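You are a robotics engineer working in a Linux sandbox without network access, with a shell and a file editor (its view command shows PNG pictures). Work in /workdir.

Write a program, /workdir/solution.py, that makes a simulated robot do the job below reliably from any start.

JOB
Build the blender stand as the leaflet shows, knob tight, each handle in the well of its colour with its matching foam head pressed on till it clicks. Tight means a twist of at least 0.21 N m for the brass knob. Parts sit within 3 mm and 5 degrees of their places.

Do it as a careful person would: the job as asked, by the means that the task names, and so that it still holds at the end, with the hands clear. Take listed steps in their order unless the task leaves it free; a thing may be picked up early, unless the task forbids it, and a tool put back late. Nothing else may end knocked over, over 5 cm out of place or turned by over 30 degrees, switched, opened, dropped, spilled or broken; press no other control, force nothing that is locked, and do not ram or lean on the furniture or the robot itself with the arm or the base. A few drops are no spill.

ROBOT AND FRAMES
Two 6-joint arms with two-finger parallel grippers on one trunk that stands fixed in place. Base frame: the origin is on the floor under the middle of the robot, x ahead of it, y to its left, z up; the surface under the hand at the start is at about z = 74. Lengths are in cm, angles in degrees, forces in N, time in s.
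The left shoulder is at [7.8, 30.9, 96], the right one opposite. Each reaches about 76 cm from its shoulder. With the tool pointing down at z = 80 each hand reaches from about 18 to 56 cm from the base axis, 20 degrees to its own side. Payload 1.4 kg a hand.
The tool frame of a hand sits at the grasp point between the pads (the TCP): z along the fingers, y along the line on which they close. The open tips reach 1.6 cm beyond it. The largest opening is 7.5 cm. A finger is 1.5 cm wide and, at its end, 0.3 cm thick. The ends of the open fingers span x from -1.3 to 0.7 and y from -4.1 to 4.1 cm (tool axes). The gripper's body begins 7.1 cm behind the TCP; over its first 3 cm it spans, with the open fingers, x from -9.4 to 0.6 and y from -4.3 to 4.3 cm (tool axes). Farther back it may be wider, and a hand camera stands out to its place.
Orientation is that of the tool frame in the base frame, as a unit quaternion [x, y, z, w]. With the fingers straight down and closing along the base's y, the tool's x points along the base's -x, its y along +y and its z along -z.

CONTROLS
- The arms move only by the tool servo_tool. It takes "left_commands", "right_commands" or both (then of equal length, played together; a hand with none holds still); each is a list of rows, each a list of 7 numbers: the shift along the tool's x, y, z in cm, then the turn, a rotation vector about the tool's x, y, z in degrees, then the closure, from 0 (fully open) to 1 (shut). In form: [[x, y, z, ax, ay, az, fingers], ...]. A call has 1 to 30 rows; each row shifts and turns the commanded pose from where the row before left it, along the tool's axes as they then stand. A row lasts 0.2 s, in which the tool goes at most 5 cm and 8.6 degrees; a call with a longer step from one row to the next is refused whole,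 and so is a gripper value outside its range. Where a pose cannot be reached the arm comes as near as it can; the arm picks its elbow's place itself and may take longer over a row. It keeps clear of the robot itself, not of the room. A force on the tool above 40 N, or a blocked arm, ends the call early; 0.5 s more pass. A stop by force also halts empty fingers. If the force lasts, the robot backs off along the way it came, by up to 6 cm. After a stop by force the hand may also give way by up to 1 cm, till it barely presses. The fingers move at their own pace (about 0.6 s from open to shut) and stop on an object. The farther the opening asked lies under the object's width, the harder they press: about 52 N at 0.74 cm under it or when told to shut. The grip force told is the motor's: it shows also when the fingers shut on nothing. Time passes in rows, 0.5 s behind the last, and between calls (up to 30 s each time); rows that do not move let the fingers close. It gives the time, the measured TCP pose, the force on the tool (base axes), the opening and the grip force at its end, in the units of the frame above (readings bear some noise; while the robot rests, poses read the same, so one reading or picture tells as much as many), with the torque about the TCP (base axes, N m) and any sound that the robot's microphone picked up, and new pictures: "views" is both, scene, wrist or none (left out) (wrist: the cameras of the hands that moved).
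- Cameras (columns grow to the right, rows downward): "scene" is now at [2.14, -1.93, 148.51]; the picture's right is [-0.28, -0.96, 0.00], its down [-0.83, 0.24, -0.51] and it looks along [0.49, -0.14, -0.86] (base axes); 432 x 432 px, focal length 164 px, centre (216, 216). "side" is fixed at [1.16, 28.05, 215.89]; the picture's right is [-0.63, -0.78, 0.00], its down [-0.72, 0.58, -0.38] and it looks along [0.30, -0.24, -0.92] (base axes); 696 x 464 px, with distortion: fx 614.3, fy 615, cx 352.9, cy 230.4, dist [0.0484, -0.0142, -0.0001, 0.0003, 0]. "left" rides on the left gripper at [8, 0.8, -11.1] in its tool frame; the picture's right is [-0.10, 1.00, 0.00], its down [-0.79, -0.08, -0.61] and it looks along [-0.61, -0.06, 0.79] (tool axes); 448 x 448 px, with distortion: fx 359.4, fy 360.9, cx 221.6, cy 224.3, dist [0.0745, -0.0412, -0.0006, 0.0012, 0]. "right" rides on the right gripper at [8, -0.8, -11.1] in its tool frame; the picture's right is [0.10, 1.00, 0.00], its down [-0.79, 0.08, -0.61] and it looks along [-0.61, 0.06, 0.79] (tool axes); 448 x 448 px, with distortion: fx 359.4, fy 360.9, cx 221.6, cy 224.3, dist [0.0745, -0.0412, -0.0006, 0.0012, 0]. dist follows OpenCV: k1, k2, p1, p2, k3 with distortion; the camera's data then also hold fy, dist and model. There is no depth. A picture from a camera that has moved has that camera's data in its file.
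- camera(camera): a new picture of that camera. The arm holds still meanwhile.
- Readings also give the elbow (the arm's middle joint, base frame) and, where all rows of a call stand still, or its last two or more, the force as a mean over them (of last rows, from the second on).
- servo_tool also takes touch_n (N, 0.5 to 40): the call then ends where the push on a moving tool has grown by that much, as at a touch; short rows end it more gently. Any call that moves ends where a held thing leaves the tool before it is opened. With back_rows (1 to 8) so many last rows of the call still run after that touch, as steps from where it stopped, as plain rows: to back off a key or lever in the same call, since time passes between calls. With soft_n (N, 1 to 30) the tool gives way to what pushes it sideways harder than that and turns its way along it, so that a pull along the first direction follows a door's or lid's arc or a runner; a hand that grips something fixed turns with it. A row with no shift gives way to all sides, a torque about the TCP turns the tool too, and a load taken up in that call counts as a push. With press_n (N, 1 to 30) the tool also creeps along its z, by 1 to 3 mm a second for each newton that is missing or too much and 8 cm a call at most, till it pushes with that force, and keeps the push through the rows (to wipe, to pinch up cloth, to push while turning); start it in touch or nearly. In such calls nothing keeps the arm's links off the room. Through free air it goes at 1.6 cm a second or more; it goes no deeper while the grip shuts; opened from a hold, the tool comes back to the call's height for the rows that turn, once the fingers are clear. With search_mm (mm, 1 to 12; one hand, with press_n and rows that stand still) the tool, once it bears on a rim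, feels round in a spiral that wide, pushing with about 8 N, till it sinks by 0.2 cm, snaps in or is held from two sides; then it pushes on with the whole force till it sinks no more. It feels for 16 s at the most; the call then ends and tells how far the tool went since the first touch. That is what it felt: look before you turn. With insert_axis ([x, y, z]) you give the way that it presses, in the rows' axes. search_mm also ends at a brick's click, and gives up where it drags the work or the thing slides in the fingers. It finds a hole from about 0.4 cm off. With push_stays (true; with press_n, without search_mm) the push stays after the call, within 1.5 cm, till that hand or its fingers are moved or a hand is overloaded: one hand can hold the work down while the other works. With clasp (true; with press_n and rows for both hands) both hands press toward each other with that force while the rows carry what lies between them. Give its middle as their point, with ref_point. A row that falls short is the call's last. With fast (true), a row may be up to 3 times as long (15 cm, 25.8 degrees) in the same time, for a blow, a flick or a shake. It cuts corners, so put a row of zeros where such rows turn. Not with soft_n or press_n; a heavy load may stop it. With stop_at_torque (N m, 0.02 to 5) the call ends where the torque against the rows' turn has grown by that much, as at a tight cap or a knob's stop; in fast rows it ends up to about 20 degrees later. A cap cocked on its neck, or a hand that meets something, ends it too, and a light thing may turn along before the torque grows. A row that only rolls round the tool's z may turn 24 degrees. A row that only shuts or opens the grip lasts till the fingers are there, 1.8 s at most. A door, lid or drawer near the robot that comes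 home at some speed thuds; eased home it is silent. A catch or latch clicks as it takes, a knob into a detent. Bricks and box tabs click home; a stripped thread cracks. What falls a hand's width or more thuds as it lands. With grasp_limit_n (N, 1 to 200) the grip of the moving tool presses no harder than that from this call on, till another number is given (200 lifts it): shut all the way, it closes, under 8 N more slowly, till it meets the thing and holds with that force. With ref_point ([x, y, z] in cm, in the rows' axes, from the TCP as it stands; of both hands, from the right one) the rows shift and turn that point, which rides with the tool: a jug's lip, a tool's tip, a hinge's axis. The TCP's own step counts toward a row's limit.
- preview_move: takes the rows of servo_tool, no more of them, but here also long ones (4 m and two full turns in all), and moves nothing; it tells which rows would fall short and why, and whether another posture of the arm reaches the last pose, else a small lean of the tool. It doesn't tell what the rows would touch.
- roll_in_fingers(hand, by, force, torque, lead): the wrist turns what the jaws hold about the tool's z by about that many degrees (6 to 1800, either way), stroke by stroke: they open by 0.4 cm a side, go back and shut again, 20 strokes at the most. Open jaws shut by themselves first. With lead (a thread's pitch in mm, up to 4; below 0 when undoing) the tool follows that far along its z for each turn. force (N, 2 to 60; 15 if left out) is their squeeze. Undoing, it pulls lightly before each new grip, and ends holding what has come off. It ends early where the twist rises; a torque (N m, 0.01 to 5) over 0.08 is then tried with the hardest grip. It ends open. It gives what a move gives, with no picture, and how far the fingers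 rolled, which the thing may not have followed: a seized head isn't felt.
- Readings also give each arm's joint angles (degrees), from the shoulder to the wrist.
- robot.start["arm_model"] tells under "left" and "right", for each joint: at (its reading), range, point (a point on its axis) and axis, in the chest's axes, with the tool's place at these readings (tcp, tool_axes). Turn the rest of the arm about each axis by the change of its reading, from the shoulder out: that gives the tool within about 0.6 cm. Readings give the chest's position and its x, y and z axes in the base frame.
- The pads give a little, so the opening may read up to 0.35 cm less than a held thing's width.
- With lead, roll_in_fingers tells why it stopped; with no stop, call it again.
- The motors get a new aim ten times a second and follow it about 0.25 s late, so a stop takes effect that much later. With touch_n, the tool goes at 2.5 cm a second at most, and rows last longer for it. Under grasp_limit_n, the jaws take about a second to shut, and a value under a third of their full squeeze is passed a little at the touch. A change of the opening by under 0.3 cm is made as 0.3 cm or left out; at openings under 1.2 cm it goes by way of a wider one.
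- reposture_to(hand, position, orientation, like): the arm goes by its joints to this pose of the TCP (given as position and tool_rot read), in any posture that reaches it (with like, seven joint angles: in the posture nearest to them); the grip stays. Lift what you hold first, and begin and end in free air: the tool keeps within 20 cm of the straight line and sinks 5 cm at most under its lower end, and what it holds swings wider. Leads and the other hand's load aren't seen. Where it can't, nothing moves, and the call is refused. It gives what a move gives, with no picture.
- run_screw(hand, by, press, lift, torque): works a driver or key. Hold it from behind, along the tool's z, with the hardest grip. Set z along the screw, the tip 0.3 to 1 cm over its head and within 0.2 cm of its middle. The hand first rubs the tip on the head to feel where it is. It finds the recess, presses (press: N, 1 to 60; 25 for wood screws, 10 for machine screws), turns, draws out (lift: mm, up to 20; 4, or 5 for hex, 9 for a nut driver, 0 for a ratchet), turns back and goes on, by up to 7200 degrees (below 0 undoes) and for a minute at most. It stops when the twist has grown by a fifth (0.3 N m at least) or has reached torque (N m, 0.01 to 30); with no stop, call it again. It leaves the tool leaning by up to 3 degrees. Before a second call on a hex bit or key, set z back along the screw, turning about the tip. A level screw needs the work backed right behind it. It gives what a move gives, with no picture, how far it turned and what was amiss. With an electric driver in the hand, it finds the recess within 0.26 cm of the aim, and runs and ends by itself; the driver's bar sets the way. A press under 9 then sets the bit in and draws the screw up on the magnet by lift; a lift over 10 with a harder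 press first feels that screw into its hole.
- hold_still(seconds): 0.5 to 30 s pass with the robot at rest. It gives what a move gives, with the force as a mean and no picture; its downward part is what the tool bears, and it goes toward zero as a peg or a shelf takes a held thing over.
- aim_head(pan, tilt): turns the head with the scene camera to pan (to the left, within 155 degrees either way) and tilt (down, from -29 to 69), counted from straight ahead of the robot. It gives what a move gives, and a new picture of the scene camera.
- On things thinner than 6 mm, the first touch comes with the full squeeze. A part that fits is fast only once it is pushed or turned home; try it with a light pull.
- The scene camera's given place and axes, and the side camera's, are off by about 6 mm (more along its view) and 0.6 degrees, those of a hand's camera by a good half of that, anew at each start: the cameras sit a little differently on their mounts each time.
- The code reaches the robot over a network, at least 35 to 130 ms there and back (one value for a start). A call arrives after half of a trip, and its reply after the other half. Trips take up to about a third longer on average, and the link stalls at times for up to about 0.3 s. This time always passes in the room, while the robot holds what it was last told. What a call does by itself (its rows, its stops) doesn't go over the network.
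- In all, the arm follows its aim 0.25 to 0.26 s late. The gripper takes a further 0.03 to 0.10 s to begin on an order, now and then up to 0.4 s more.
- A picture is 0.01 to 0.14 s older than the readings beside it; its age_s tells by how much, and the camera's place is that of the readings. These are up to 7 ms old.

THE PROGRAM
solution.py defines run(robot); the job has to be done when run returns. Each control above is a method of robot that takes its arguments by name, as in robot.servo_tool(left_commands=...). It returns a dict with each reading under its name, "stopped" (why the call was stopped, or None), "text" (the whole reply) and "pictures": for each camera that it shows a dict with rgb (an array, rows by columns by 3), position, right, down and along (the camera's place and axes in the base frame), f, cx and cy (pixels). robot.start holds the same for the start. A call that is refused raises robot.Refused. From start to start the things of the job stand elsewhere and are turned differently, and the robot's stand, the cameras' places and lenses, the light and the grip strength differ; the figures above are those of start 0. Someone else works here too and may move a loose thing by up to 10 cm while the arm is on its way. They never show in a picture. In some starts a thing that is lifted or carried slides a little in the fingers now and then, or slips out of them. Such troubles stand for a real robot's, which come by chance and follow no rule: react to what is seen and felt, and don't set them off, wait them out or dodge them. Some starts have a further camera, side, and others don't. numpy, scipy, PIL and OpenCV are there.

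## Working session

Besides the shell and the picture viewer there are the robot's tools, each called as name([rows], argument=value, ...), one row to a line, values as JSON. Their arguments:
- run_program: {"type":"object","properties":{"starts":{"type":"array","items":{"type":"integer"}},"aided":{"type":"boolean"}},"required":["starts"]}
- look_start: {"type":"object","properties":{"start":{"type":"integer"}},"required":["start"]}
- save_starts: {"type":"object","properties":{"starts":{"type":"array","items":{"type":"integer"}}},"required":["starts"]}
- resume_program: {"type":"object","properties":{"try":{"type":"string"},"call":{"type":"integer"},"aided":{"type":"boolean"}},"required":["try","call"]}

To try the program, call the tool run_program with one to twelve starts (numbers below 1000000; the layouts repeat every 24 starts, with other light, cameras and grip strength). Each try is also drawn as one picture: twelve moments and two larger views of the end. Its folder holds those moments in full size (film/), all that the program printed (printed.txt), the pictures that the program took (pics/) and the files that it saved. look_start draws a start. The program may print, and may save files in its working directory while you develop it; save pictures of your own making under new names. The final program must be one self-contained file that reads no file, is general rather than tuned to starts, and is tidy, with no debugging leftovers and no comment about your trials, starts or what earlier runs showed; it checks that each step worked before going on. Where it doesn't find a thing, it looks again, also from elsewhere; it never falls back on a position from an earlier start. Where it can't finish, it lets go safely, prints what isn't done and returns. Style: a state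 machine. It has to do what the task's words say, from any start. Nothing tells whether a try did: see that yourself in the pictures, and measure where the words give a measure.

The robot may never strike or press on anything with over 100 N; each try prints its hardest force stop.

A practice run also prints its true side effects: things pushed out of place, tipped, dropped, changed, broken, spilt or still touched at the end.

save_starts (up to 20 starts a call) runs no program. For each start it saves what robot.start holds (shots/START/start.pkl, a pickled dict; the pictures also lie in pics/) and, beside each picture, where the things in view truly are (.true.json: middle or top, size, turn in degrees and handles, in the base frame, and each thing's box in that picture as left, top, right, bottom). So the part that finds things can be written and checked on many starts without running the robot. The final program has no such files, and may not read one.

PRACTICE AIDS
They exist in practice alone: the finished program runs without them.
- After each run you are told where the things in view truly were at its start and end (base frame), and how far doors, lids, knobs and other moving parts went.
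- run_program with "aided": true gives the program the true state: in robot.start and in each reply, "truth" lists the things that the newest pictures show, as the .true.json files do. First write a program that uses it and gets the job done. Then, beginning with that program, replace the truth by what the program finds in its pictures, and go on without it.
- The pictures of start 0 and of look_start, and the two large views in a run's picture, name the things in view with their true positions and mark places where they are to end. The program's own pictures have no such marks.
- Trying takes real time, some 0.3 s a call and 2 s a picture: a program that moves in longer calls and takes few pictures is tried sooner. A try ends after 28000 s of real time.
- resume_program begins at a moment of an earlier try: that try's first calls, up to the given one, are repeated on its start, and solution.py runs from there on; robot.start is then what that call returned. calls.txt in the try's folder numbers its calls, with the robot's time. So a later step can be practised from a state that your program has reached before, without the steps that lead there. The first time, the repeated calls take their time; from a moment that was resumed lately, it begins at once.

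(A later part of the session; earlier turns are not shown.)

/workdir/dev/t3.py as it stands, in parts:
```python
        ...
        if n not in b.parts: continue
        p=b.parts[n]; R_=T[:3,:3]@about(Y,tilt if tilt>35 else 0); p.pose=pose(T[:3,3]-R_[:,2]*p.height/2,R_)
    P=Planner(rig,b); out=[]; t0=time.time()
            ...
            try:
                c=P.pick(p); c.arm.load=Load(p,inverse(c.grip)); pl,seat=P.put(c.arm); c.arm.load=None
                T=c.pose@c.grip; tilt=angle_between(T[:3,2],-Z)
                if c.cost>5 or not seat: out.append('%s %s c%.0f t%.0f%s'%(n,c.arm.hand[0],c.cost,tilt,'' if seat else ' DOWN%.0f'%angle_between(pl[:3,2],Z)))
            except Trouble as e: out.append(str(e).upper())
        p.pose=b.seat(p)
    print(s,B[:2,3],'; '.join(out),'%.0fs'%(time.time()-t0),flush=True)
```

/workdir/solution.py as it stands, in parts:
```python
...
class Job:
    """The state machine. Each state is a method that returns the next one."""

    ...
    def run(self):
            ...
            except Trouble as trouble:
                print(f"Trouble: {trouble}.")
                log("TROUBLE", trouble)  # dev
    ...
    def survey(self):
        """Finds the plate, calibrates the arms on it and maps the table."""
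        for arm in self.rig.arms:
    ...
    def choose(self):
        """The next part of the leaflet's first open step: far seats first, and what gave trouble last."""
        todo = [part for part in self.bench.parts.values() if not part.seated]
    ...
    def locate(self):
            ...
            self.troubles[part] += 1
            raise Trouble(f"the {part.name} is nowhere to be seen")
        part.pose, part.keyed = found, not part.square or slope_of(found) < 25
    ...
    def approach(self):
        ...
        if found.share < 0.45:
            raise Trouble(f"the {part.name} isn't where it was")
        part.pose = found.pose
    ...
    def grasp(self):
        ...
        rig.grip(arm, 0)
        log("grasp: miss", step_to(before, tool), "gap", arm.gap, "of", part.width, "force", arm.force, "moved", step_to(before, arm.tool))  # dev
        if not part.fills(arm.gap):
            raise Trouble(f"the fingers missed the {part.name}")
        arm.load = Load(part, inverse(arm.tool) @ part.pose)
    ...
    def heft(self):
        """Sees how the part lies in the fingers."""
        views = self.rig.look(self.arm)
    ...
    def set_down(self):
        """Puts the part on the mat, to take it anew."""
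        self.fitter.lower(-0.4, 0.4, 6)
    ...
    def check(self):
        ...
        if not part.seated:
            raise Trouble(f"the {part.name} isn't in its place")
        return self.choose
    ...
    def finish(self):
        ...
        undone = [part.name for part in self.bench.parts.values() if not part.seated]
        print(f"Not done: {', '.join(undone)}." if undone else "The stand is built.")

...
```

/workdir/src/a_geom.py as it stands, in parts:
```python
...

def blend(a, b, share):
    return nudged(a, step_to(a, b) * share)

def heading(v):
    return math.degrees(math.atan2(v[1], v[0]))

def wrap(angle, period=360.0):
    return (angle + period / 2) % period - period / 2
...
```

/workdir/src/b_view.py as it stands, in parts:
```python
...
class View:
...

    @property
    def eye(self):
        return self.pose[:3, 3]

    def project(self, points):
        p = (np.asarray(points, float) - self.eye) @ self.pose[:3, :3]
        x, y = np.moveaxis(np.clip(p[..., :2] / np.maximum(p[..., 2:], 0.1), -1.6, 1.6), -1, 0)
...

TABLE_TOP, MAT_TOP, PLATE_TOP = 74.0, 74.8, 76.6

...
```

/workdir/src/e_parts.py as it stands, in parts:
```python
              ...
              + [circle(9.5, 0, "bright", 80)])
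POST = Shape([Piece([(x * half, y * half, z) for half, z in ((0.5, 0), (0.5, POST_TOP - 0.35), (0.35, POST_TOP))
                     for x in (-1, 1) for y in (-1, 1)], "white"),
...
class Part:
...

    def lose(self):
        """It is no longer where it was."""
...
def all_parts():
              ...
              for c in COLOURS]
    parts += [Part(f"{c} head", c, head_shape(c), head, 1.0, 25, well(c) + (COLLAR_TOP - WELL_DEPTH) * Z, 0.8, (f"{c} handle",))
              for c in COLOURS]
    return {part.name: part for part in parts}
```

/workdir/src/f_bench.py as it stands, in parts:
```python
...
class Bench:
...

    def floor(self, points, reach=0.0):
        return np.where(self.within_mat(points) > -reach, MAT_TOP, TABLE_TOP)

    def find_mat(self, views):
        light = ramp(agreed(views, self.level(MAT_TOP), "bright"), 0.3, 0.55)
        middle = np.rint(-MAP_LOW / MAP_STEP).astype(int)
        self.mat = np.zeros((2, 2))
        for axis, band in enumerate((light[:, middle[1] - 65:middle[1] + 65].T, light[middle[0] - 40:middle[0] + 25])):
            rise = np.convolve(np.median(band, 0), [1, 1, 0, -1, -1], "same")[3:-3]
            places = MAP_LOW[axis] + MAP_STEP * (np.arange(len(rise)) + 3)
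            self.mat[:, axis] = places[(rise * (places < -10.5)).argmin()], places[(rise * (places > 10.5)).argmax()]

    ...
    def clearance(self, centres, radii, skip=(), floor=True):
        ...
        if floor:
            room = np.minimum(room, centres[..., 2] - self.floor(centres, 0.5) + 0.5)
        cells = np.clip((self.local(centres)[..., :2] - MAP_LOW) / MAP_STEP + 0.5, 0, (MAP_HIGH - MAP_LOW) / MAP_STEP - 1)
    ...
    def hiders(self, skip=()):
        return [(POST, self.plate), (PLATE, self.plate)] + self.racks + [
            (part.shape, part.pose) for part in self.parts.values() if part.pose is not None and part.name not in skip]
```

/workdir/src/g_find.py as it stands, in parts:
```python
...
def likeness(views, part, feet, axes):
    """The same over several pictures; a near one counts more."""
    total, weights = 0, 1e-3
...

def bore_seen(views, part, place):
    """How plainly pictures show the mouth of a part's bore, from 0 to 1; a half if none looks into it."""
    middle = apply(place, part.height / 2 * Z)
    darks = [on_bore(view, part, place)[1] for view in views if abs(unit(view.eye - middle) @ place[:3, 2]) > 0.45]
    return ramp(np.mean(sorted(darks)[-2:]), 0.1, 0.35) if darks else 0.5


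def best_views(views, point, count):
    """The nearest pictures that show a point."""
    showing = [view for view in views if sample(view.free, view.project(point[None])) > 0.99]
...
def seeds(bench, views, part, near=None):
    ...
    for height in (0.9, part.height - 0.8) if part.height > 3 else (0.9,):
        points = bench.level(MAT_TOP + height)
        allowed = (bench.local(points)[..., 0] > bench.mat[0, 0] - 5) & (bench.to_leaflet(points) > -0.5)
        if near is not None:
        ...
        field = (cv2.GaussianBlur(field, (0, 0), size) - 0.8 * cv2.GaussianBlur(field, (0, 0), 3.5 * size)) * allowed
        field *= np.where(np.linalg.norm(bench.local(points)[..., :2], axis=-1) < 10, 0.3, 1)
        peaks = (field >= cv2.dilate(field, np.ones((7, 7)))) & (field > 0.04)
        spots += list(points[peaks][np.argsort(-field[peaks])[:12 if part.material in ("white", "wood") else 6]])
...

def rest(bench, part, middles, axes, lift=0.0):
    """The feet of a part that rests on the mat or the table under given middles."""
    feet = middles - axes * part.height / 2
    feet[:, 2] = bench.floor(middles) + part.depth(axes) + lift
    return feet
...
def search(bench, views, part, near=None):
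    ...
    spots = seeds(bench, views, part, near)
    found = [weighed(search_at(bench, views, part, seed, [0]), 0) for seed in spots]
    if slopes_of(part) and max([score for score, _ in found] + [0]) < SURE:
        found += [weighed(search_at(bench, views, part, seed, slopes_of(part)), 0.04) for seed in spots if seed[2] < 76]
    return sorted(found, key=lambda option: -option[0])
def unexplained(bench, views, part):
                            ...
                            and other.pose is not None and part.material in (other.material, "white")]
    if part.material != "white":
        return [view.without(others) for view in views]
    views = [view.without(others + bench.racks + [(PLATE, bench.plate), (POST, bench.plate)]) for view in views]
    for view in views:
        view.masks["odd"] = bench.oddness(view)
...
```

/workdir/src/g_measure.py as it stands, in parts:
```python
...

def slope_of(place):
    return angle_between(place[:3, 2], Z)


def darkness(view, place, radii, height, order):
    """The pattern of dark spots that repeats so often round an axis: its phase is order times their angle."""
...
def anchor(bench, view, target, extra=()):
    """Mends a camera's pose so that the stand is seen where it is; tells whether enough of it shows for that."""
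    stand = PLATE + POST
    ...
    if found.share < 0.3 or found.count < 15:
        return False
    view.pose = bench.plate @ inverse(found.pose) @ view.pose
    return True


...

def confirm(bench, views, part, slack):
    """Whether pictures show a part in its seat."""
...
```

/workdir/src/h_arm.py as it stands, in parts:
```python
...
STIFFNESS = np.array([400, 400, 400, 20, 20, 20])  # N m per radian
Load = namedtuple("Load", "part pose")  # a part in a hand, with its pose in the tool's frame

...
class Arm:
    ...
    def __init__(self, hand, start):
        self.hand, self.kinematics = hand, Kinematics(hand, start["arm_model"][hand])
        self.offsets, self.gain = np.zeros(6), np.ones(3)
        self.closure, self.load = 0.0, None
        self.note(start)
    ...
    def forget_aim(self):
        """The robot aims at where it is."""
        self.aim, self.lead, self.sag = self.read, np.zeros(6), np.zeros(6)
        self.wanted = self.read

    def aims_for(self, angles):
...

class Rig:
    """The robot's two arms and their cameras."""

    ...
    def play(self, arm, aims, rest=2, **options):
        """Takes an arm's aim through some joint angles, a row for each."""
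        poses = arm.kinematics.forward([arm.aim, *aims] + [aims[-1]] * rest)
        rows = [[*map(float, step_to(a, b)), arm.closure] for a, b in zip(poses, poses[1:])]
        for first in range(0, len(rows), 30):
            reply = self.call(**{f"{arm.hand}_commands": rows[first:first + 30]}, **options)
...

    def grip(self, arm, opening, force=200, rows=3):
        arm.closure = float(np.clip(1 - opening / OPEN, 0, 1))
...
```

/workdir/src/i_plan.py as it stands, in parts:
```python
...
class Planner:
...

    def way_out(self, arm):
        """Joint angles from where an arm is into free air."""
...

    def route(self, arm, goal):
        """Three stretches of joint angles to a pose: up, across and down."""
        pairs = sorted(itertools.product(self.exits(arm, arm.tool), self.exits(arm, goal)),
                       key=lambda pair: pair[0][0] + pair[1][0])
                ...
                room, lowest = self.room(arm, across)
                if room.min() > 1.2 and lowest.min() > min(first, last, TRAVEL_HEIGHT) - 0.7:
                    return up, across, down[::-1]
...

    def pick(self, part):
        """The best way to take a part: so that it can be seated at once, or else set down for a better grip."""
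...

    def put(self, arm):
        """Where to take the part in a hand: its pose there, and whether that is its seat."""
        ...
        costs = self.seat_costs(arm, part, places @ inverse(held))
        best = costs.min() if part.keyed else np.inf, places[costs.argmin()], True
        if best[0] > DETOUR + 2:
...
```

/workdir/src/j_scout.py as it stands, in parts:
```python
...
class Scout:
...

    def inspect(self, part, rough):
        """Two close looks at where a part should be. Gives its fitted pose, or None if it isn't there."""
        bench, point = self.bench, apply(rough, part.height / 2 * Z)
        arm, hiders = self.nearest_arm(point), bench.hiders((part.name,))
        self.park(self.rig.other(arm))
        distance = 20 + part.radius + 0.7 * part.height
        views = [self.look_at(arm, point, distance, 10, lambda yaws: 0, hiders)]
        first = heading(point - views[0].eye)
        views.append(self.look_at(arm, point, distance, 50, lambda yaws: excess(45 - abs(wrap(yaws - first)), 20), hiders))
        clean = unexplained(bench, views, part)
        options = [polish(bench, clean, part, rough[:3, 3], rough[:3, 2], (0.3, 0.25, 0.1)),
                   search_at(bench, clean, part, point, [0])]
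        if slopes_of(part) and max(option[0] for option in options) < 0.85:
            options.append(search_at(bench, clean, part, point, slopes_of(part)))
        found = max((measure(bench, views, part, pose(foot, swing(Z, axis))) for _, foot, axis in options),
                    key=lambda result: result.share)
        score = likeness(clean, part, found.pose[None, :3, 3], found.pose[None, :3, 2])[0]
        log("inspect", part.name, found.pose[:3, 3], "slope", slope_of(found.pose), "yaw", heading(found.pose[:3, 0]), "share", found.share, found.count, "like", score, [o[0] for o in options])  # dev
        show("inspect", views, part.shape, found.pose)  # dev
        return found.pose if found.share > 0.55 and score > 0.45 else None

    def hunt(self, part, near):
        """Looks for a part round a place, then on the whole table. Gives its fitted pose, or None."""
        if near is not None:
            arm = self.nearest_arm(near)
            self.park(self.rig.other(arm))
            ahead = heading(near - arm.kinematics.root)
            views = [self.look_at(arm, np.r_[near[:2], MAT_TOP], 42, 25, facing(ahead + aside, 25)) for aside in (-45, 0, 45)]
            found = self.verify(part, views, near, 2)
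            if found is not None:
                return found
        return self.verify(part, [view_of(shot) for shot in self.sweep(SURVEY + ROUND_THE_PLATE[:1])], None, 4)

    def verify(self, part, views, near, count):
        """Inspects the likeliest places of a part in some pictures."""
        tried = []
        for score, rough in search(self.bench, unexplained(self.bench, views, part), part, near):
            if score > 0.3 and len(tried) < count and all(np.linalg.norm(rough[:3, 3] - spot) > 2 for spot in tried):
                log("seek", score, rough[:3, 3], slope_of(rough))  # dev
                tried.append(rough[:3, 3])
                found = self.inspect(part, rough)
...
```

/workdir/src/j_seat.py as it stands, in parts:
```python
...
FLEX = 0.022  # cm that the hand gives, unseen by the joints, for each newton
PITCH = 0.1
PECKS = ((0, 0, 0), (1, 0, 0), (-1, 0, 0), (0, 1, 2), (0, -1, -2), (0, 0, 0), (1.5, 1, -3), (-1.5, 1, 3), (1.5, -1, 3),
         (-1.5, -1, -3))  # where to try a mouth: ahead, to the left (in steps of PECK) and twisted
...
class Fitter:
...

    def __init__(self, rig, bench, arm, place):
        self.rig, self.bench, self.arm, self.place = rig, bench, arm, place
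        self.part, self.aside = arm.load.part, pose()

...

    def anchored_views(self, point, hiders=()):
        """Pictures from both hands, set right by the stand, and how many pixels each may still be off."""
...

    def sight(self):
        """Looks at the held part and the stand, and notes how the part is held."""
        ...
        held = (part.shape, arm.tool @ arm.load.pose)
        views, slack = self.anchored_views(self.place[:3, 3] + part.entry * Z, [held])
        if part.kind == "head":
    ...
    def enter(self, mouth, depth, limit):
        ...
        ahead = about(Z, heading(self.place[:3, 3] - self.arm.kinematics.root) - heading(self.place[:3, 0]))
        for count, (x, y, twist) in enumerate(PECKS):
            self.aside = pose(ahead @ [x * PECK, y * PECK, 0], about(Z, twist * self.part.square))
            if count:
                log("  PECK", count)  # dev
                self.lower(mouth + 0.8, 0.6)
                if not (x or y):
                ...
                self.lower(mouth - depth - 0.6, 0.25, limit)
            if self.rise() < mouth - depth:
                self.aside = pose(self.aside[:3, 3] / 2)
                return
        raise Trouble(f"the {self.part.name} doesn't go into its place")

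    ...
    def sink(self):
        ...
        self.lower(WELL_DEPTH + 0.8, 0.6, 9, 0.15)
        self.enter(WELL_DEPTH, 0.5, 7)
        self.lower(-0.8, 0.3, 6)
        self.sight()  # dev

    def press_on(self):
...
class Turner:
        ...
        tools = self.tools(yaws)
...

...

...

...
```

```bash
cd /workdir; python - <<'E'
def edit(p,*pairs):
    s=open(p).read()
    for a,b in zip(pairs[::2],pairs[1::2]):
        assert s.count(a)==1,(p,s.count(a),a)
        s=s.replace(a,b)
    open(p,'w').write(s)
open('dev/ed.py','w').write('''def edit(p,*pairs):
    p='/workdir/src/'+p; s=open(p).read()
    for a,b in zip(pairs[::2],pairs[1::2]):
        if isinstance(a,tuple):
            assert s.count(a[0])==1,(p,s.count(a[0]),a); i=s.index(a[0]); j=s.index(a[1],i+1) if a[1] else len(s); s=s[:i]+b+s[j:]
        else:
            assert s.count(a)==1,(p,s.count(a),a); s=s.replace(a,b)
    open(p,'w').write(s)
''')
E
cd dev; python - <<'E'
from ed import edit
edit('h_arm.py',
'''        self.offsets, self.gain = np.zeros(6), np.ones(3)
''','''        self.offsets, self.sag, self.gain = np.zeros(6), np.zeros(6), np.ones(3)
''',
'''        self.aim, self.lead, self.sag = self.read, np.zeros(6), np.zeros(6)
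        self.wanted = self.read
''','''        self.aim, self.wanted, self.lead = self.read, self.read, np.zeros(6)
''',
'''        rows = [[*map(float, step_to(a, b)), arm.closure] for a, b in zip(poses, poses[1:])]
''','''        rows = [[*map(float, step), arm.closure] for a, b in zip(poses, poses[1:]) for step in rows_between(a, b)]
''',
'''class Rig:
''','''def rows_between(a, b):
    """Steps from one pose to another that are short enough for a row each."""
    step = step_to(a, b)
    count = math.ceil(max(np.linalg.norm(step[:3]) / 4.5, np.linalg.norm(step[3:]) / 8, 1))
    poses = [nudged(a, step * k / count) for k in range(count + 1)]
    return [step_to(start, end) for start, end in zip(poses, poses[1:])]


class Rig:
''',
'''        """Takes an arm's aim through some joint angles, a row for each."""''','''        """Takes an arm's aim through some joint angles, a row for each, and rests there for some rows."""''')
edit('a_geom.py',('def blend(','def heading('),'')
edit('e_parts.py',
'''head_shape(c), head, 1.0, 25, well(c) + (COLLAR_TOP - WELL_DEPTH) * Z, 0.8, (f"{c} handle",))
              for c in COLOURS]''','''head_shape(c), head, 0.9, 25, well(c) + (COLLAR_TOP - WELL_DEPTH) * Z, 0.8,
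                   (f"{c} handle",)) for c in COLOURS]''',
'''POST = Shape(''','''FIELDS = {c: Shape([Piece(np.vstack([petal(c).points, petal(c).points - 0.1 * Z, unit(well(c)) * 9.5]))]) for c in COLOURS}
POST = Shape(''',
'''    def lose(self):''','''    @property
    def fastens(self):
        """Whether it can't simply be lifted off again."""
        return self.kind in ("knob", "head")

    def lose(self):''')
edit('f_bench.py',
'''    def floor(self, points, reach=0.0):
        return np.where(self.within_mat(points) > -reach, MAT_TOP, TABLE_TOP)
''','''    def floor(self, points, reach=0.0):
        """The height of what is under some points, or within a reach of them: the stand, the mat or the table."""
        out = np.linalg.norm(self.local(points)[..., :2], axis=-1) - reach
        return np.select([(out < 7.5) & self.parts["disc"].seated, out < 9.5, self.within_mat(points) > -reach],
                         [DISC_TOP, PLATE_TOP, MAT_TOP], TABLE_TOP)

    def over_seat(self, part):
        """Whether a part stands in or on its seat, if not all the way down."""
        miss = apply(inverse(self.seat(part)), apply(part.pose, min(part.height, 4) / 2 * Z))
        return np.hypot(*miss[:2]) < 0.6 and slope_of(part.pose) < 15 and miss[2] > 0
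''',
'''            room = np.minimum(room, centres[..., 2] - self.floor(centres, 0.5) + 0.5)''',
'''            room = np.minimum(room, centres[..., 2] + 0.5 - np.where(self.within_mat(centres) > -0.5, MAT_TOP, TABLE_TOP))''')
edit('b_view.py','TABLE_TOP, MAT_TOP, PLATE_TOP = 74.0, 74.8, 76.6','TABLE_TOP, MAT_TOP, PLATE_TOP, DISC_TOP = 74.0, 74.8, 76.6, 80.6')
edit('g_measure.py',('def slope_of(','def darkness('),'',
('def confirm(',None),'''def confirm(bench, views, slack, part):
    """Whether anchored pictures show a part in its seat."""
    loose = 0.15 if part.kind in ("handle", "head") else 0.03
    found = fit(sights_of(bench, views, part), part.shape, part.pose, pose(apply(part.pose, part.grip * Z)),
                [loose, loose, 0.3, 10 * loose, 10 * loose, 2], (8, 5, 3, 2), slack)
    miss = apply(found.pose, part.height / 2 * Z) - apply(bench.seat(part), part.height / 2 * Z)
    log("check", part.name, miss, "slope", slope_of(found.pose), "yaw", wrap(heading(found.pose[:3, 0]) - heading(bench.plate[:3, 0]), 90), "share", found.share, found.count, "sz", found.spread[2, 2] ** 0.5, slack)  # dev
    show("check", views, part.shape, found.pose)  # dev
    if found.share < 0.45 or found.spread[2, 2] > 0.06 ** 2:
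        return False
    if LAX and abs(miss[2]) < 0.35 and np.linalg.norm(miss) < 0.6: miss = 0 * miss  # dev
    if abs(miss[2]) > 0.2 or np.linalg.norm(miss) > 0.35 or slope_of(found.pose) > 5:
        return False
    part.pose = found.pose if part.kind in ("disc", "handle", "head") else part.pose
    return True
''',
'''    """Mends a camera's pose so that the stand is seen where it is; tells whether enough of it shows for that."""''',
'''    """Mends a camera's pose so that the stand is seen where it is; gives the pixels that it may still be off."""''',
'''        return False
    view.pose = bench.plate @ inverse(found.pose) @ view.pose
    return True
''','''        return 4.0
    view.pose = bench.plate @ inverse(found.pose) @ view.pose
    return 0.1
''')
edit('a_geom.py','def wrap(','''def slope_of(place):
    return angle_between(place[:3, 2], Z)


def wrap(''')
edit('g_find.py',
'''        points = bench.level(MAT_TOP + height)
''','''        points = bench.level(0)
        points[..., 2] = np.maximum(bench.floor(points), MAT_TOP) + height
''',
'''        field *= np.where(np.linalg.norm(bench.local(points)[..., :2], axis=-1) < 10, 0.3, 1)
''','',
'''for seed in spots if seed[2] < 76]''','''for seed in spots
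                  if seed[2] < bench.floor(seed) + 2]''',
'''    if part.material != "white":
        return [view.without(others) for view in views]
''','''    if part.material != "white":
        field = [(FIELDS[part.material], bench.plate)] if part.material in FIELDS and not bench.parts["disc"].seated else []
        return [view.without(others + field) for view in views]
''',
'''    """The feet of a part that rests on the mat or the table under given middles."""''','''    """The feet of a part that rests on what is under given middles."""''',
'def rest(bench, part, middles, axes, lift=0.0):','def rest(bench, part, middles, axes):',
' + part.depth(axes) + lift',' + part.depth(axes)',
('def bore_seen(','def best_views('),'''def bore_seen(views, part, place):
    """Whether the mouth of a part's bore shows, if any of some pictures looks into it."""
    middle = apply(place, part.height / 2 * Z)
    darks = [on_bore(view, part, place)[1] for view in views if abs(unit(view.eye - middle) @ place[:3, 2]) > 0.5]
    log("  bore", darks)  # dev
    return max(darks, default=1) > 0.15


''')
edit('i_plan.py',
('    def way_out(','    def route('),'''    def departures(self, arm):
        """The same from where an arm is. If it is hemmed in, it goes straight up as far as it can."""
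        lines = [arm.line(arm.tool, shifted(arm.tool, rise * Z)) for rise in (12, 9, 6, 3, 1)]
        angles = max(lines, key=lambda line: min(line[1], 0))[0]
        return self.exits(arm, arm.tool) or [(0, angles, self.room(arm, angles)[1][-1])]

''',
'itertools.product(self.exits(arm, arm.tool), self.exits(arm, goal))','itertools.product(self.departures(arm), self.exits(arm, goal))',
'''                if room.min() > 1.2 and lowest.min()''','''                if room.min() > min(room[0] - 0.1, 1.2) and lowest.min()''',
('    def pick(self, part):','    def put('),'''    def pick(self, part, aside=False):
        """The best way to take a part, or None: so that it can be seated at once, or else set down for a better grip."""
        grips = pose(part.grip * Z) @ GRIPS
        skip = (part.name, *part.mates) if self.bench.over_seat(part) else (part.name,)
        costs = [(arm, stance, self.hold_costs(arm, stance @ grips, part.width + PICK_ROOM, PICK_RISE, skip))
                 for arm in self.rig.arms for stance in part.stances()]

        def best(onward):
            totals = [(table + onward[arm], arm, stance) for arm, stance, table in costs]
            return min((Pick(total.min(), arm, stance, grips.reshape(-1, 4, 4)[total.argmin()])
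                        for total, arm, stance in totals), key=lambda choice: choice.cost)

        choice = best({arm: self.seat_table(arm, part) if part.keyed and not aside else np.inf for arm in self.rig.arms})
        if choice.cost > DETOUR + 3:
            onward = {arm: np.min([np.full(len(GRID), np.inf)] + [table.min(1) for _, _, table in ways], 0)[:, None]
                      for arm, ways in self.detours(part).items()}
            choice = min(choice, best(onward), key=lambda option: option.cost)
        return choice if np.isfinite(choice.cost) else None

    def blocker(self, part):
        """The loose part that has to be moved before another can be taken, or None."""
        near = [other for other in self.bench.parts.values() if other is not part and other.pose is not None
                and not other.seated and np.linalg.norm(other.middle - part.middle) < 16]
        poses, options = [other.pose for other in near], []
        for other, place in zip(near, poses):
            other.pose = None
            freed = self.pick(part)
            other.pose = place
            taken = freed and self.pick(other, True)
            if taken:
                options.append((freed.cost + taken.cost, other))
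        return min(options, key=lambda option: option[0])[1] if options else None

''',
'    def put(self, arm):','    def put(self, arm, aside=False):',
'best = costs.min() if part.keyed else np.inf, places','best = costs.min() if part.keyed and not aside else np.inf, places')
edit('j_scout.py',
('    def inspect(','    def hunt('),'''    def inspect(self, part, rough):
        """Two close looks at where a part should be. Gives its fitted pose, or None if it isn't there."""
        bench, point = self.bench, apply(rough, part.height / 2 * Z)
        arm, hiders = self.nearest_arm(point), bench.hiders((part.name, "post"))
        self.park(self.rig.other(arm))
        distance = 20 + part.radius + 0.7 * part.height
        views = [self.look_at(arm, point, distance, 10, lambda yaws: 0, hiders)]
        first, along = heading(point - views[0].eye), heading(rough[:3, 2])

        def yaw_cost(yaws):
            if part.square and slope_of(rough) > 30:
                return (wrap(yaws - along, 180) / 20) ** 2
            return excess(45 - abs(wrap(yaws - first)), 20)

        views.append(self.look_at(arm, point, distance, 50, yaw_cost, hiders))
        clean = unexplained(bench, views, part)
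        options = [(0, rough[:3, 3], rough[:3, 2]), polish(bench, clean, part, rough[:3, 3], rough[:3, 2], (0.3, 0.25, 0.15)),
                   search_at(bench, clean, part, point, [0])]
        if slopes_of(part) and max(option[0] for option in options) < 0.85:
            options += [search_at(bench, clean, part, point, [slope]) for slope in slopes_of(part)]
        fits = [measure(bench, views, part, pose(foot, swing(Z, axis))) for _, foot, axis in options]
        scores = [likeness(clean, part, found.pose[None, :3, 3], found.pose[None, :3, 2])[0] for found in fits]
        found, score = max(zip(fits, scores), key=lambda pair: pair[0].share + pair[1])
        log("inspect", part.name, found.pose[:3, 3], "slope", slope_of(found.pose), "yaw", heading(found.pose[:3, 0]), "share", found.share, found.count, "like", score, [slope_of(f.pose) for f in fits], [f.share + s for f, s in zip(fits, scores)])  # dev
        show("inspect", views, part.shape, found.pose)  # dev
        if part.reversible and not bench.over_seat(part, found.pose) and not bore_seen(views, part, found.pose):
            return None
        return found.pose if found.share > 0.5 and score > 0.4 else None

    def anchored_views(self, arms, point, hiders=()):
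        """Pictures from some hands, set right by the stand near a point, and how many pixels each may still be off."""
        views = self.rig.look(*arms)
        return views, [anchor(self.bench, view, point, hiders) for view in views]

    def witness(self, part):
        """Whether a part is seen in its seat from the side, by one hand's camera or else by the other's."""
        point = apply(self.bench.seat(part), part.grip * Z)
        hiders = self.bench.hiders((part.name, *part.mates))
        for arm in sorted(self.rig.arms, key=lambda arm: np.linalg.norm(arm.kinematics.root - point)):
            self.park(self.rig.other(arm))
            self.go(arm, self.viewpoint(arm, point, 28, 62, lambda yaws: 0, hiders))
            if confirm(self.bench, *self.anchored_views([arm], point), part):
                return True
        return False

''')
edit('f_bench.py','''    def over_seat(self, part):
        """Whether a part stands in or on its seat, if not all the way down."""
        miss = apply(inverse(self.seat(part)), apply(part.pose, min(part.height, 4) / 2 * Z))
        return np.hypot(*miss[:2]) < 0.6 and slope_of(part.pose) < 15 and miss[2] > 0
''','''    def over_seat(self, part, place):
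        """Whether a part at a pose stands in or on its seat, though maybe not all the way down."""
        miss = apply(inverse(self.seat(part)), apply(place, part.height / 2 * Z))
        return np.hypot(*miss[:2]) < 0.7 and slope_of(place) < 15 and miss[2] > 0
''',
'''        return [(POST, self.plate), (PLATE, self.plate)] + self.racks + [''','''        return [(POST, self.plate)] * ("post" not in skip) + [(PLATE, self.plate)] + self.racks + [''')
edit('i_plan.py','self.bench.over_seat(part) else','self.bench.over_seat(part, part.pose) else')
edit('j_seat.py',
'''    def __init__(self, rig, bench, arm, place):
        self.rig, self.bench, self.arm, self.place = rig, bench, arm, place
''','''    def __init__(self, scout, arm, place):
        self.scout, self.rig, self.bench, self.arm, self.place = scout, scout.rig, scout.bench, arm, place
''',
('    def anchored_views(','    def sight('),'''    def call_observer(self):
        """Brings the other hand's camera to look at the mouth of the place, across this hand's line of sight."""
        arm, part = self.arm, self.part
        observer, mouth = self.rig.other(arm), self.place[:3, 3] + part.entry * Z
        ahead = heading(mouth - (arm.tool @ arm.mount)[:3, 3])
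        hiders = hand_shapes(self.tool_for(part.entry), arm.gap) + self.bench.hiders(("post", *part.mates))
        viewpoint = self.scout.viewpoint(observer, mouth, 27, 68, lambda yaws: excess(abs(abs(wrap(yaws - ahead)) - 90) - 15, 18),
                                         hiders, [mouth + 0.8 * Z])
        log("observer", wrap(heading(mouth - (viewpoint @ observer.mount)[:3, 3]) - ahead), (viewpoint @ observer.mount)[:3, 3] - mouth)  # dev
        self.scout.go(observer, viewpoint)

''',
'''self.anchored_views(self.place[:3, 3] + part.entry * Z, [held])''','''self.scout.anchored_views([arm, self.rig.other(arm)], self.place[:3, 3] + part.entry * Z, [held])''',
'''        for count, (x, y, twist) in enumerate(PECKS):
''','''        for count, (x, y, twist) in enumerate(PECKS):
            if self.rise() < mouth - depth:
                self.aside = pose(self.aside[:3, 3] / 2)
                return
''',
'''            if self.rise() < mouth - depth:
                self.aside = pose(self.aside[:3, 3] / 2)
                return
        raise Trouble(f"the {self.part.name} doesn't go into its place")''','''        if self.rise() > mouth - depth:
            raise Trouble(f"the {self.part.name} doesn't go into its place")''',
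'''        self.enter(WELL_DEPTH, 0.5, 7)
        self.lower(-0.8, 0.3, 6)
        self.sight()  # dev
''','''        self.enter(WELL_DEPTH, 0.33, 7)
        self.lower(-0.6, 0.3, 6)
''',
'''        yaws = np.arange(-90.0, 91, 5)''','''        yaws = np.arange(-60.0, 61, 5)''',
'blocked = np.r_[-95, yaws[~free & (yaws != 0)], 95]','blocked = np.r_[-65, yaws[~free & (yaws != 0)], 65]',
('    def twist(self):','    def stroke('),'''    def regrip(self, force):
        self.rig.grip(self.arm, self.part.width + RELEASE_ROOM, rows=1)
        self.swing(self.start, 7)
        self.arm.learn(self.tools(self.start), PAD, 0.3)
        self.rig.steer(self.arm, self.tools(self.start))
        self.rig.grip(self.arm, 0, force, rows=1)

''',
'''    def stroke(self, torque):''','''    def stroke(self, step, torque):''',
'self.swing(self.end, 6, stop_at_torque=torque)','self.swing(self.end, step, stop_at_torque=torque)',
'''        except Stopped:
            tight = True
''','''        except Stopped as stop:
            if "torque" not in str(stop):
                raise
            tight = True
''',
'"twist", self.twist(), "F"','"T", self.arm.torque, "F"',
'''        return tight
''','''        return tight

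    def tighten(self):
        """Runs the knob down with a light grip. It is tight when two more strokes with the hardest grip end early."""
        stops = 0
        self.rig.grip(self.arm, 0, LIGHT_GRIP, rows=1)
        while self.turned < 12 * 360:
            stops = stops + 1 if (self.stroke(3, TIGHT) if stops else self.stroke(6, 0.2)) else 0
            if stops == 3:
                return
            self.regrip(FULL_GRIP if stops else LIGHT_GRIP)
        raise Trouble("the knob doesn't get tight")
''',
'PITCH = 0.1\n','PITCH, TIGHT = 0.1, 0.28  # of the stud: cm a turn, and the twist in N m to which the knob is turned\n')
edit('h_arm.py','def grip(self, arm, opening, force=200, rows=3):','def grip(self, arm, opening, force=FULL_GRIP, rows=3):',
'Load = namedtuple(','LIGHT_GRIP, FULL_GRIP = 15, 200\nLoad = namedtuple(')
E
cat > ../src/k_job.py <<'E'


# ---------------------------------------------------------------------------------------------- the job

STEPS = ("spacer", "disc", "sleeve", "knob", "handle", "head")
PATIENCE = 8  # troubles and detours with one part before it is given up


class Job:
    """The state machine. Each state is a method that returns the next one."""

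    def __init__(self, robot):
        self.robot, self.rig = robot, Rig(robot)
        self.bench = self.planner = self.scout = None
        self.part = self.choice = self.arm = self.fitter = None
        self.aside = False  # whether the part is only to be set down elsewhere
        self.troubles, self.reviews = Counter(), 0

    def run(self):
        state = self.survey
        while state:
            log("--", state.__name__, self.part.name if self.part else "")  # dev
            try:
                state = state()
            except (Trouble, ArithmeticError, ValueError, LookupError, cv2.error) as trouble:
                print(f"Trouble: {trouble}.")
                if not isinstance(trouble, Trouble): log("CRASH", traceback.format_exc())  # dev
                self.troubles[self.part] += 1
                state = self.recover if self.troubles[self.part] < PATIENCE + 3 else self.finish

    # ------------------------------------------------------------------ finding things

    def survey(self):
        """Finds the plate, calibrates the arms on it and maps the table."""
        for arm in self.rig.arms:
            self.rig.follow(arm, [arm.kinematics.solve(parking(arm))[0]], rest=0)
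        scene = View(self.robot.aim_head(pan=0, tilt=55)["pictures"]["scene"])
        rough, _ = spot_plate(scene, (25, -35), (75, 35))
        bench = self.bench = Bench(rough)
        self.planner = Planner(self.rig, bench)
        self.scout = Scout(self.rig, bench, self.planner)
        shots = self.scout.sweep(SURVEY + ROUND_THE_PLATE)
        sightings = [(shot, *seen) for shot in shots for seen in [sight_plate(shot, rough)] if seen]
        bench.plate = calibrate(self.rig.arms, sightings, rough)
        log("plate", self.bench.plate[:3, 3], heading(self.bench.plate[:3, 0]), len(sightings), [a.offsets for a in self.rig.arms])  # dev
        take_stock(bench, [view_of(shot) for shot in shots])
        return self.choose

    def choose(self):
        """The next part of the leaflet's first open step: far seats first, and what gave trouble last."""
        todo = [part for part in self.bench.parts.values() if not part.seated]
        if not todo:
            return self.review
        part = self.part = min(todo, key=lambda p: (STEPS.index(p.kind), self.troubles[p] // 3, -self.bench.seat(p)[0, 3]))
        self.aside, self.fitter = False, None
        if self.part.name in SKIP: self.part.seated = True; return self.choose  # dev
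        if self.part.kind == STOP: return None  # dev
        return self.locate if self.troubles[part] < PATIENCE else self.finish

    def locate(self):
        part = self.part
        found = None if part.pose is None else self.scout.inspect(part, part.pose)
        if found is None:
            part.lose()
            found = self.scout.hunt(part, part.last_seen)
        if found is None:
            self.troubles[part] += 1
            raise Trouble(f"the {part.name} is nowhere to be seen")
        part.pose, part.keyed = found, not part.square or slope_of(found) < 25
        return self.plan

    def plan(self):
        """Chooses the arm and the grip. Where there is none, a part that is in the way is moved first."""
        self.choice = self.planner.pick(self.part, self.aside)
        if self.choice is not None:
            return self.approach
        blocker = None if self.aside else self.planner.blocker(self.part)
        if blocker is None:
            raise Trouble(f"no way to take the {self.part.name}")
        self.part, self.aside = blocker, True
        return self.locate

    # ------------------------------------------------------------------ taking a part

    def approach(self):
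        part, choice = self.part, self.choice
        arm, part.pose = choice.arm, choice.pose
        self.arm = arm
        log("pick", arm.hand, "cost", choice.cost, "angles", arm.kinematics.solve(choice.pose @ choice.grip)[0], "tilt", angle_between((choice.pose @ choice.grip)[:3, 2], -Z))  # dev
        self.scout.park(self.rig.other(arm))
        self.rig.grip(arm, part.width + PICK_ROOM, rows=0)
        self.scout.go(arm, shifted(part.pose @ choice.grip, PICK_RISE * Z))
        views = self.rig.look(arm)
        found = fit(sights_of(self.bench, views, part), part.known_shape, part.pose, pose(part.middle),
                    [0.2, 0.2, 0.05, 0.5, 0.5, 0.5], (10, 6, 3, 2))
        log("hover", found.pose[:3, 3] - part.pose[:3, 3], "share", found.share, found.count)  # dev
        show("hover", views, part.shape, found.pose)  # dev
        if found.share < 0.45:
            raise Trouble(f"the {part.name} isn't where it was")
        part.pose = found.pose
        return self.grasp

    def grasp(self):
        part, arm, rig = self.part, self.arm, self.rig
        place, tool = part.pose, part.pose @ self.choice.grip
        rig.straight(arm, shifted(tool, 1.2 * Z))
        rig.steer(arm, shifted(tool, 0.6 * Z))
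        rig.steer(arm, tool)
        before = arm.tool  # dev
        rig.grip(arm, 0)
        log("grasp: miss", step_to(before, tool), "gap", arm.gap, "of", part.width, "force", arm.force, "moved", step_to(before, arm.tool))  # dev
        if not part.fills(arm.gap):
            raise Trouble(f"the fingers missed the {part.name}")
        arm.load = Load(part, inverse(arm.tool) @ place)
        part.lose()
        if self.bench.over_seat(part, place):
            seat = self.bench.seat(part)
            spin = heading(place[:3, 0]) - heading(seat[:3, 0])
            self.fitter = Fitter(self.scout, arm, seat @ pose(rotation=about(Z, spin - wrap(spin, 90) * part.square)))
            return self.align
        rig.straight(arm, shifted(arm.tool, PICK_RISE * Z))
        return self.heft

    def heft(self):
        """Sees how the part lies in the fingers."""
        views = self.rig.look(self.arm)
        was = self.arm.tool @ self.arm.load.pose  # dev
        found = measure_held(self.bench, self.arm, views, [0.15, 0.15, 0.15, 2, 3, 2])
        log("held", step_to(was, found.pose), "share", found.share, found.count, "gap", self.arm.gap)  # dev
        show("held", views, self.part.shape, found.pose)  # dev
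        return self.carry

    def carry(self):
        part, arm, bench = self.part, self.arm, self.bench
        place, to_seat = self.planner.put(arm, self.aside)
        if to_seat and part.kind == "handle":
            holes = apply(bench.parts["disc"].pose, [well(colour) for colour in COLOURS])
            place[:2, 3] = (place[:2, 3] + holes[cdist(holes, [place[:3, 3]]).argmin(), :2]) / 2
        fitter = Fitter(self.scout, arm, place)
        log("put", to_seat, place[:3, 3], "slope", slope_of(place), "angles", arm.kinematics.solve(fitter.tool_for(0))[0], "tilt", angle_between(fitter.tool_for(0)[:3, 2], -Z))  # dev
        self.scout.park(self.rig.other(arm))
        self.scout.go(arm, fitter.tool_for(part.entry + 2 if to_seat else 4), pace=2.0)
        self.fitter = fitter
        return self.align if to_seat else self.set_down

    def set_down(self):
        """Puts the part on the mat, to take it anew."""
        self.fitter.lower(-0.4, 0.4, 6)
        self.part.pose = self.arm.tool @ self.arm.load.pose
        self.let_go(PICK_RISE)
        self.troubles[self.part] += 1
        return self.choose

    # ------------------------------------------------------------------ putting it in

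    def align(self):
        part, fitter = self.part, self.fitter
        fitter.call_observer()
        for rise in (1.4, 0.5):
            if fitter.rise() > part.entry + rise:
                fitter.lower(part.entry + rise, 0.3, 12)
            fitter.sight()
        return {"knob": self.screw_on, "head": self.press_on}.get(part.kind, self.insert)

    def insert(self):
        if self.part.square:
            self.fitter.slide_on()
        else:
            self.fitter.sink()
        return self.release

    def screw_on(self):
        fitter = self.fitter
        fitter.enter(self.part.entry, 0.2, 5)
        fitter.aside = pose()
        self.scout.park(self.rig.other(self.arm))
        Turner(self.rig, self.planner, self.arm, fitter.tool_for(fitter.rise() - 0.1)).tighten()
        return self.release

    def press_on(self):
        self.fitter.press_on()
        return self.release

    def let_go(self, rise):
        arm = self.arm
        self.rig.grip(arm, self.part.width + RELEASE_ROOM)
        arm.load = None
        self.rig.straight(arm, shifted(arm.tool, rise * Z))

    def release(self):
        part = self.part
        top = STUD_TOP - part.seat[2] if part.square else part.height
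        rise, part.pose = self.fitter.rise(), self.fitter.place
        self.let_go(max(top + 1.8 - part.grip - rise, 2))
        return self.check

    def check(self):
        part = self.part
        views, slack = self.scout.anchored_views(self.rig.arms, apply(part.pose, part.grip * Z))
        part.seated = confirm(self.bench, views, slack, part) or self.scout.witness(part)
        if not part.seated:
            raise Trouble(f"the {part.name} isn't in its place")
        return self.choose

    # ------------------------------------------------------------------ troubles and the end

    def recover(self):
        """Goes on with a part that is still in the hand, or sets it down for a new grip; else starts that part anew."""
        part, arm, fitter = self.part, self.arm, self.fitter
        if part is None:
            return self.survey
        if arm is None or arm.load is None:
            return self.open_up
        self.fitter = None
        if not part.fills(arm.gap):
            arm.load, part.last_seen = None, apply(arm.tool, PAD)
            return self.open_up
        if fitter and part.fastens and fitter.rise() < part.entry - 0.3 or self.troubles[part] > PATIENCE + 1:
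            part.pose = arm.tool @ arm.load.pose
            self.let_go(3)
            return self.choose
        self.rig.straight(arm, fitter.tool_for(part.entry + 2) if fitter else shifted(arm.tool, Z))
        self.aside = self.aside or self.troubles[part] % 2 == 0
        return self.carry if self.aside else self.heft

    def open_up(self):
        if self.arm is not None and self.arm.closure == 1:
            self.rig.grip(self.arm, self.part.width + RELEASE_ROOM)
        return self.choose

    def review(self):
        """Looks the finished stand over from both sides."""
        self.reviews += 1
        views, slack, middle = [], [], self.bench.plate[:3, 3] + 7 * Z
        for arm in self.rig.arms:
            self.scout.park(self.rig.other(arm))
            for aside in (-35, 35):
                yaw = heading(middle - arm.kinematics.root) + aside
                self.scout.go(arm, self.scout.viewpoint(arm, middle, 34, 62, facing(yaw, 15)))
                seen = self.scout.anchored_views([arm], middle)
                views, slack = views + seen[0], slack + seen[1]
        for part in self.bench.parts.values():
            if part.name != "spacer":
                part.seated = confirm(self.bench, views, slack, part) or self.scout.witness(part)
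        done = all(part.seated for part in self.bench.parts.values())
        return self.finish if done or self.reviews > 2 else self.choose

    def finish(self):
        """Takes both hands clear and tells how things stand."""
        for arm in self.rig.arms if self.scout else ():
            try:
                if arm.closure == 1:
                    self.rig.grip(arm, arm.gap + RELEASE_ROOM)
                    arm.load = None
                self.scout.park(arm)
            except Trouble as trouble:
                print(f"Trouble: {trouble}.")
        undone = [part.name for part in (self.bench.parts if self.bench else all_parts()).values() if not part.seated]
        print(f"Not done: {', '.join(undone)}." if undone else "The stand is built.")


def run(robot):
    Job(robot).run()
E
cd ..; sed -i 's/^KNOB_TEST=.*//' dev/lib.py; sed -i "/x2.py/d" dev/rp.py dev/dump.py dev/p1.py; python build.py dev "LAX=True"; cd dev; python - <<'E'
import re
s=open('t3.py').read()
s=s.replace("c=P.pick(p); c.arm","c=P.pick(p)\n                if c is None: bl=P.blocker(p); out.append('%s BLOCKED by %s'%(n,bl and bl.name)); p.pose=b.seat(p); continue\n                c.arm").replace("p.pose=b.seat(p)\n    print","p.pose=b.seat(p); p.seated=True\n    print")
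open('t3.py','w').write(s)
E
export OMP_NUM_THREADS=1; (python t3.py 0 2 4 6 8 10 12 14 16 18 20 22 > /tmp/a.txt & python t3.py 1 3 5 7 9 11 13 15 17 19 21 23 > /tmp/b.txt; wait); cat /tmp/a.txt /tmp/b.txt
```

```text
2228 lines
0 [46. -7.] spacer l c6 t20 DOWN0; disc r c6 t15 DOWN0; sleeve l c16 t32 DOWN10 8s
2 [51. -2.] spacer l c6 t20 DOWN0; disc r c6 t15 DOWN0; sleeve l c11 t46 DOWN5; green handle l c5 t35 8s
4 [46. -7.] spacer l c6 t20 DOWN0; disc r c6 t15 DOWN0; sleeve l c6 t15 DOWN0; teal handle l c5 t15 8s
6 [56. -2.] spacer l c7 t35 DOWN0; disc r c6 t25 DOWN0; sleeve l c6 t30 DOWN0 7s
8 [61. -2.] spacer l c8 t50 DOWN5; disc BLOCKED by None; sleeve l c6 t30 DOWN0; teal handle l c9 t75 5s
10 [51.  8.] spacer l c7 t15 DOWN0; disc r c6 t15 DOWN0; sleeve l c6 t15 DOWN0 7s
12 [46.  3.] spacer l c6 t30 DOWN0; disc r c6 t15 DOWN0; sleeve r c6 t20 DOWN0 8s
14 [51. -2.] spacer l c11 t15 DOWN0; disc r c6 t15 DOWN0; sleeve l c23 t44 DOWN90; knob l c6 t10 DOWN0 10s
16 [61.  8.] spacer l c8 t15 DOWN0; disc r c8 t40 DOWN0; sleeve l c7 t50 DOWN5; knob BLOCKED by yellow handle; teal handle l c18 t45 DOWN0; orange head BLOCKED by None 14s
18 [46. -2.] spacer l c7 t10 DOWN0; disc r c6 t15 DOWN0; sleeve l c7 t20 DOWN0 8s
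20 [51.  3.] spacer l c6 t30 DOWN0; disc r c6 t15 DOWN0; sleeve l c6 t20 DOWN0 7s
22 [ 56. -12.] spacer r c6 t20 DOWN0; disc r c6 t20 DOWN0; sleeve l c6 t20 DOWN0; yellow head BLOCKED by None 8s
1 [56. -7.] spacer l c7 t40 DOWN0; disc r c6 t20 DOWN0; sleeve l c8 t45 DOWN0; knob l c6 t55; orange head r c6 t52 6s
3 [51. -7.] spacer l c6 t20 DOWN0; disc r c6 t15 DOWN0; sleeve l c6 t30 DOWN0 7s
5 [46. -7.] spacer l c6 t15 DOWN0; disc r c6 t15 DOWN0; sleeve l c6 t15 DOWN0 8s
7 [46.  3.] spacer l c6 t15 DOWN0; disc r c6 t15 DOWN0; sleeve l c6 t15 DOWN0 8s
9 [51.  3.] spacer l c6 t25 DOWN0; disc r c6 t15 DOWN0; sleeve l c6 t25 DOWN0; knob l c6 t20 8s
11 [51. -2.] spacer l c6 t15 DOWN0; disc r c6 t15 DOWN0; sleeve l c6 t35 DOWN0; yellow head r c25 t45 DOWN100 11s
13 [ 46. -12.] spacer l c6 t20 DOWN0; disc r c6 t15 DOWN0; sleeve l c6 t15 DOWN0 8s
15 [56. -2.] spacer l c7 t20 DOWN0; disc r c6 t20 DOWN0; sleeve l c7 t45 DOWN0; knob BLOCKED by blue handle; teal handle l c11 t20 DOWN0 16s
17 [ 46. -12.] spacer l c7 t30 DOWN0; disc r c6 t15 DOWN0; sleeve r c6 t38 DOWN0 8s
19 [51. -7.] spacer l c7 t15 DOWN0; disc r c6 t15 DOWN0; sleeve l c6 t35 DOWN0 7s
21 [46. -7.] spacer l c6 t35 DOWN0; disc r c6 t15 DOWN0; sleeve r c6 t15 DOWN0 8s
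23 [46. -7.] spacer l c6 t30 DOWN0; disc r c6 t15 DOWN0; sleeve l c6 t25 DOWN0 8s
```

```bash
cd /workdir/dev; sed -i 's/p=b.parts\[n\]; R_=/p=b.parts[n]; p.keyed=tilt<25 or not p.square; R_=/' t3.py; cat > t7.py <<'E'
from mos import *
class R: pass
for s,name in zip(map(int,sys.argv[1::2]),sys.argv[2::2]):
    r=R(); r.start=pickle.load(open('/workdir/shots/%d/start.pkl'%s,'rb')); rig=Rig(r)
    b0=PL[s][:2,3]; B=pose([round((b0[0]-46)/5)*5+46,round((b0[1]+2)/5)*5-2,76.6]); b=Bench(B); b.clutter=[]
    b.mat=np.array([[-21.5,-34],[12.8,34]]); b.leaflet=B@pose([16.5,0,-2.6],about(Y,30))
    f='/workdir/runs/008_start%d/bench.pkl'%s
    if os.path.exists(f): d=pickle.load(open(f,'rb')); b.leaflet=B@inverse(d['plate'])@d['leaflet']; b.clutter=d['clutter']
    for n,(T,tilt,h) in true_parts(s,B).items():
        if n not in b.parts: continue
        p=b.parts[n]; R_=T[:3,:3]@about(Y,tilt if tilt>35 else 0); p.pose=pose(T[:3,3]-R_[:,2]*p.height/2,R_); p.keyed=True
        if n==name: print(s,n,T[:3,3],'tilt',tilt,'plate',B[:2,3],'leaflet',b.to_leaflet(T[:3,3]))
    for n,p in b.parts.items():
        if n==name: break
        p.pose=b.seat(p); p.seated=True
    P=Planner(rig,b)
    for arm in rig.arms:
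        tools=p.pose@pose(p.grip*Z)@GRIPS; ang,m=arm.kinematics.solve(tools); m2=arm.kinematics.solve(shifted(tools,5*Z))[1]
        print(' ',arm.hand,'best margins',np.sort(np.where(tools[...,2,2]<.05,np.minimum(m,m2),-99).ravel())[-1],'pick',P.hold_costs(arm,tools,p.width+PICK_ROOM,5,(name,)).min(),'seat',P.seat_table(arm,p).min())
        ok=(m>-1)&(tools[...,2,2]<.05)
        if ok.any():
            balls=hand_balls(p.width+1.8); rr=b.clearance(apply(tools[ok],balls[:,:3]),balls[:,3],(name,)); i=np.argsort(-rr)[:3]; print('    ',rr[i],GRID[np.argwhere(ok)[i]].tolist(),m[ok][i],m2[ok][i],arm.own_room(ang[ok][i],balls))
E
python t7.py 8 disc 16 "orange head" 22 "yellow head"
```

```text
8 disc [ 69.3 -28.3  76. ] tilt 0 plate [61. -2.] leaflet 14.376914781916307
  left best margins -53.18827706955771 pick inf seat 0.36001699147610045
  right best margins 57.025738067550385 pick 0.1609569156566284 seat 0.16159749899855239
     [1.6 1.6 1.6] [[35.0, -15.0], [35.0, -10.0], [35.0, 20.0]] [ 1.17  4.53 -0.71] [-30.25  -6.81 -30.51] [37.8  37.62 38.09]
16 orange head [73.9 -4.  75.9] tilt 0 plate [61.  8.] leaflet 4.779742850738117
  left best margins 0.01679993796967061 pick inf seat 0.017219816374261423
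     [-7.26 -7.26] [[85.0, -120.0], [85.0, -115.0]] [ 0.02 -0.6 ] [13.21 12.88] [33.33 32.77]
  right best margins 27.739391747427426 pick inf seat 0.2743154812447887
     [-2.44 -2.44 -2.44] [[65.0, -90.0], [65.0, -85.0], [65.0, -80.0]] [ 0.56  6.95 10.49] [ 4.83 10.3  13.52] [35.37 35.35 35.46]
22 yellow head [ 68.6 -12.7  75.9] tilt 0 plate [ 56. -12.] leaflet 4.327499074759324
  left best margins 2.29037139797628 pick inf seat 2.290067446712698
     [-6.11 -6.11 -7.26] [[80.0, 75.0], [80.0, 80.0], [85.0, 70.0]] [ 0.37  0.47 -0.52] [11.42 11.49 12.91] [30.49 29.77 30.81]
  right best margins 54.04271294824571 pick inf seat 0.0005972093698239399
     [-1.08 -1.18 -1.33] [[55.0, 175.0], [60.0, 175.0], [50.0, 170.0]] [ 3.53 14.68  3.17] [ 1.03 14.48 -1.17] [41.   39.72 41.1 ]
```

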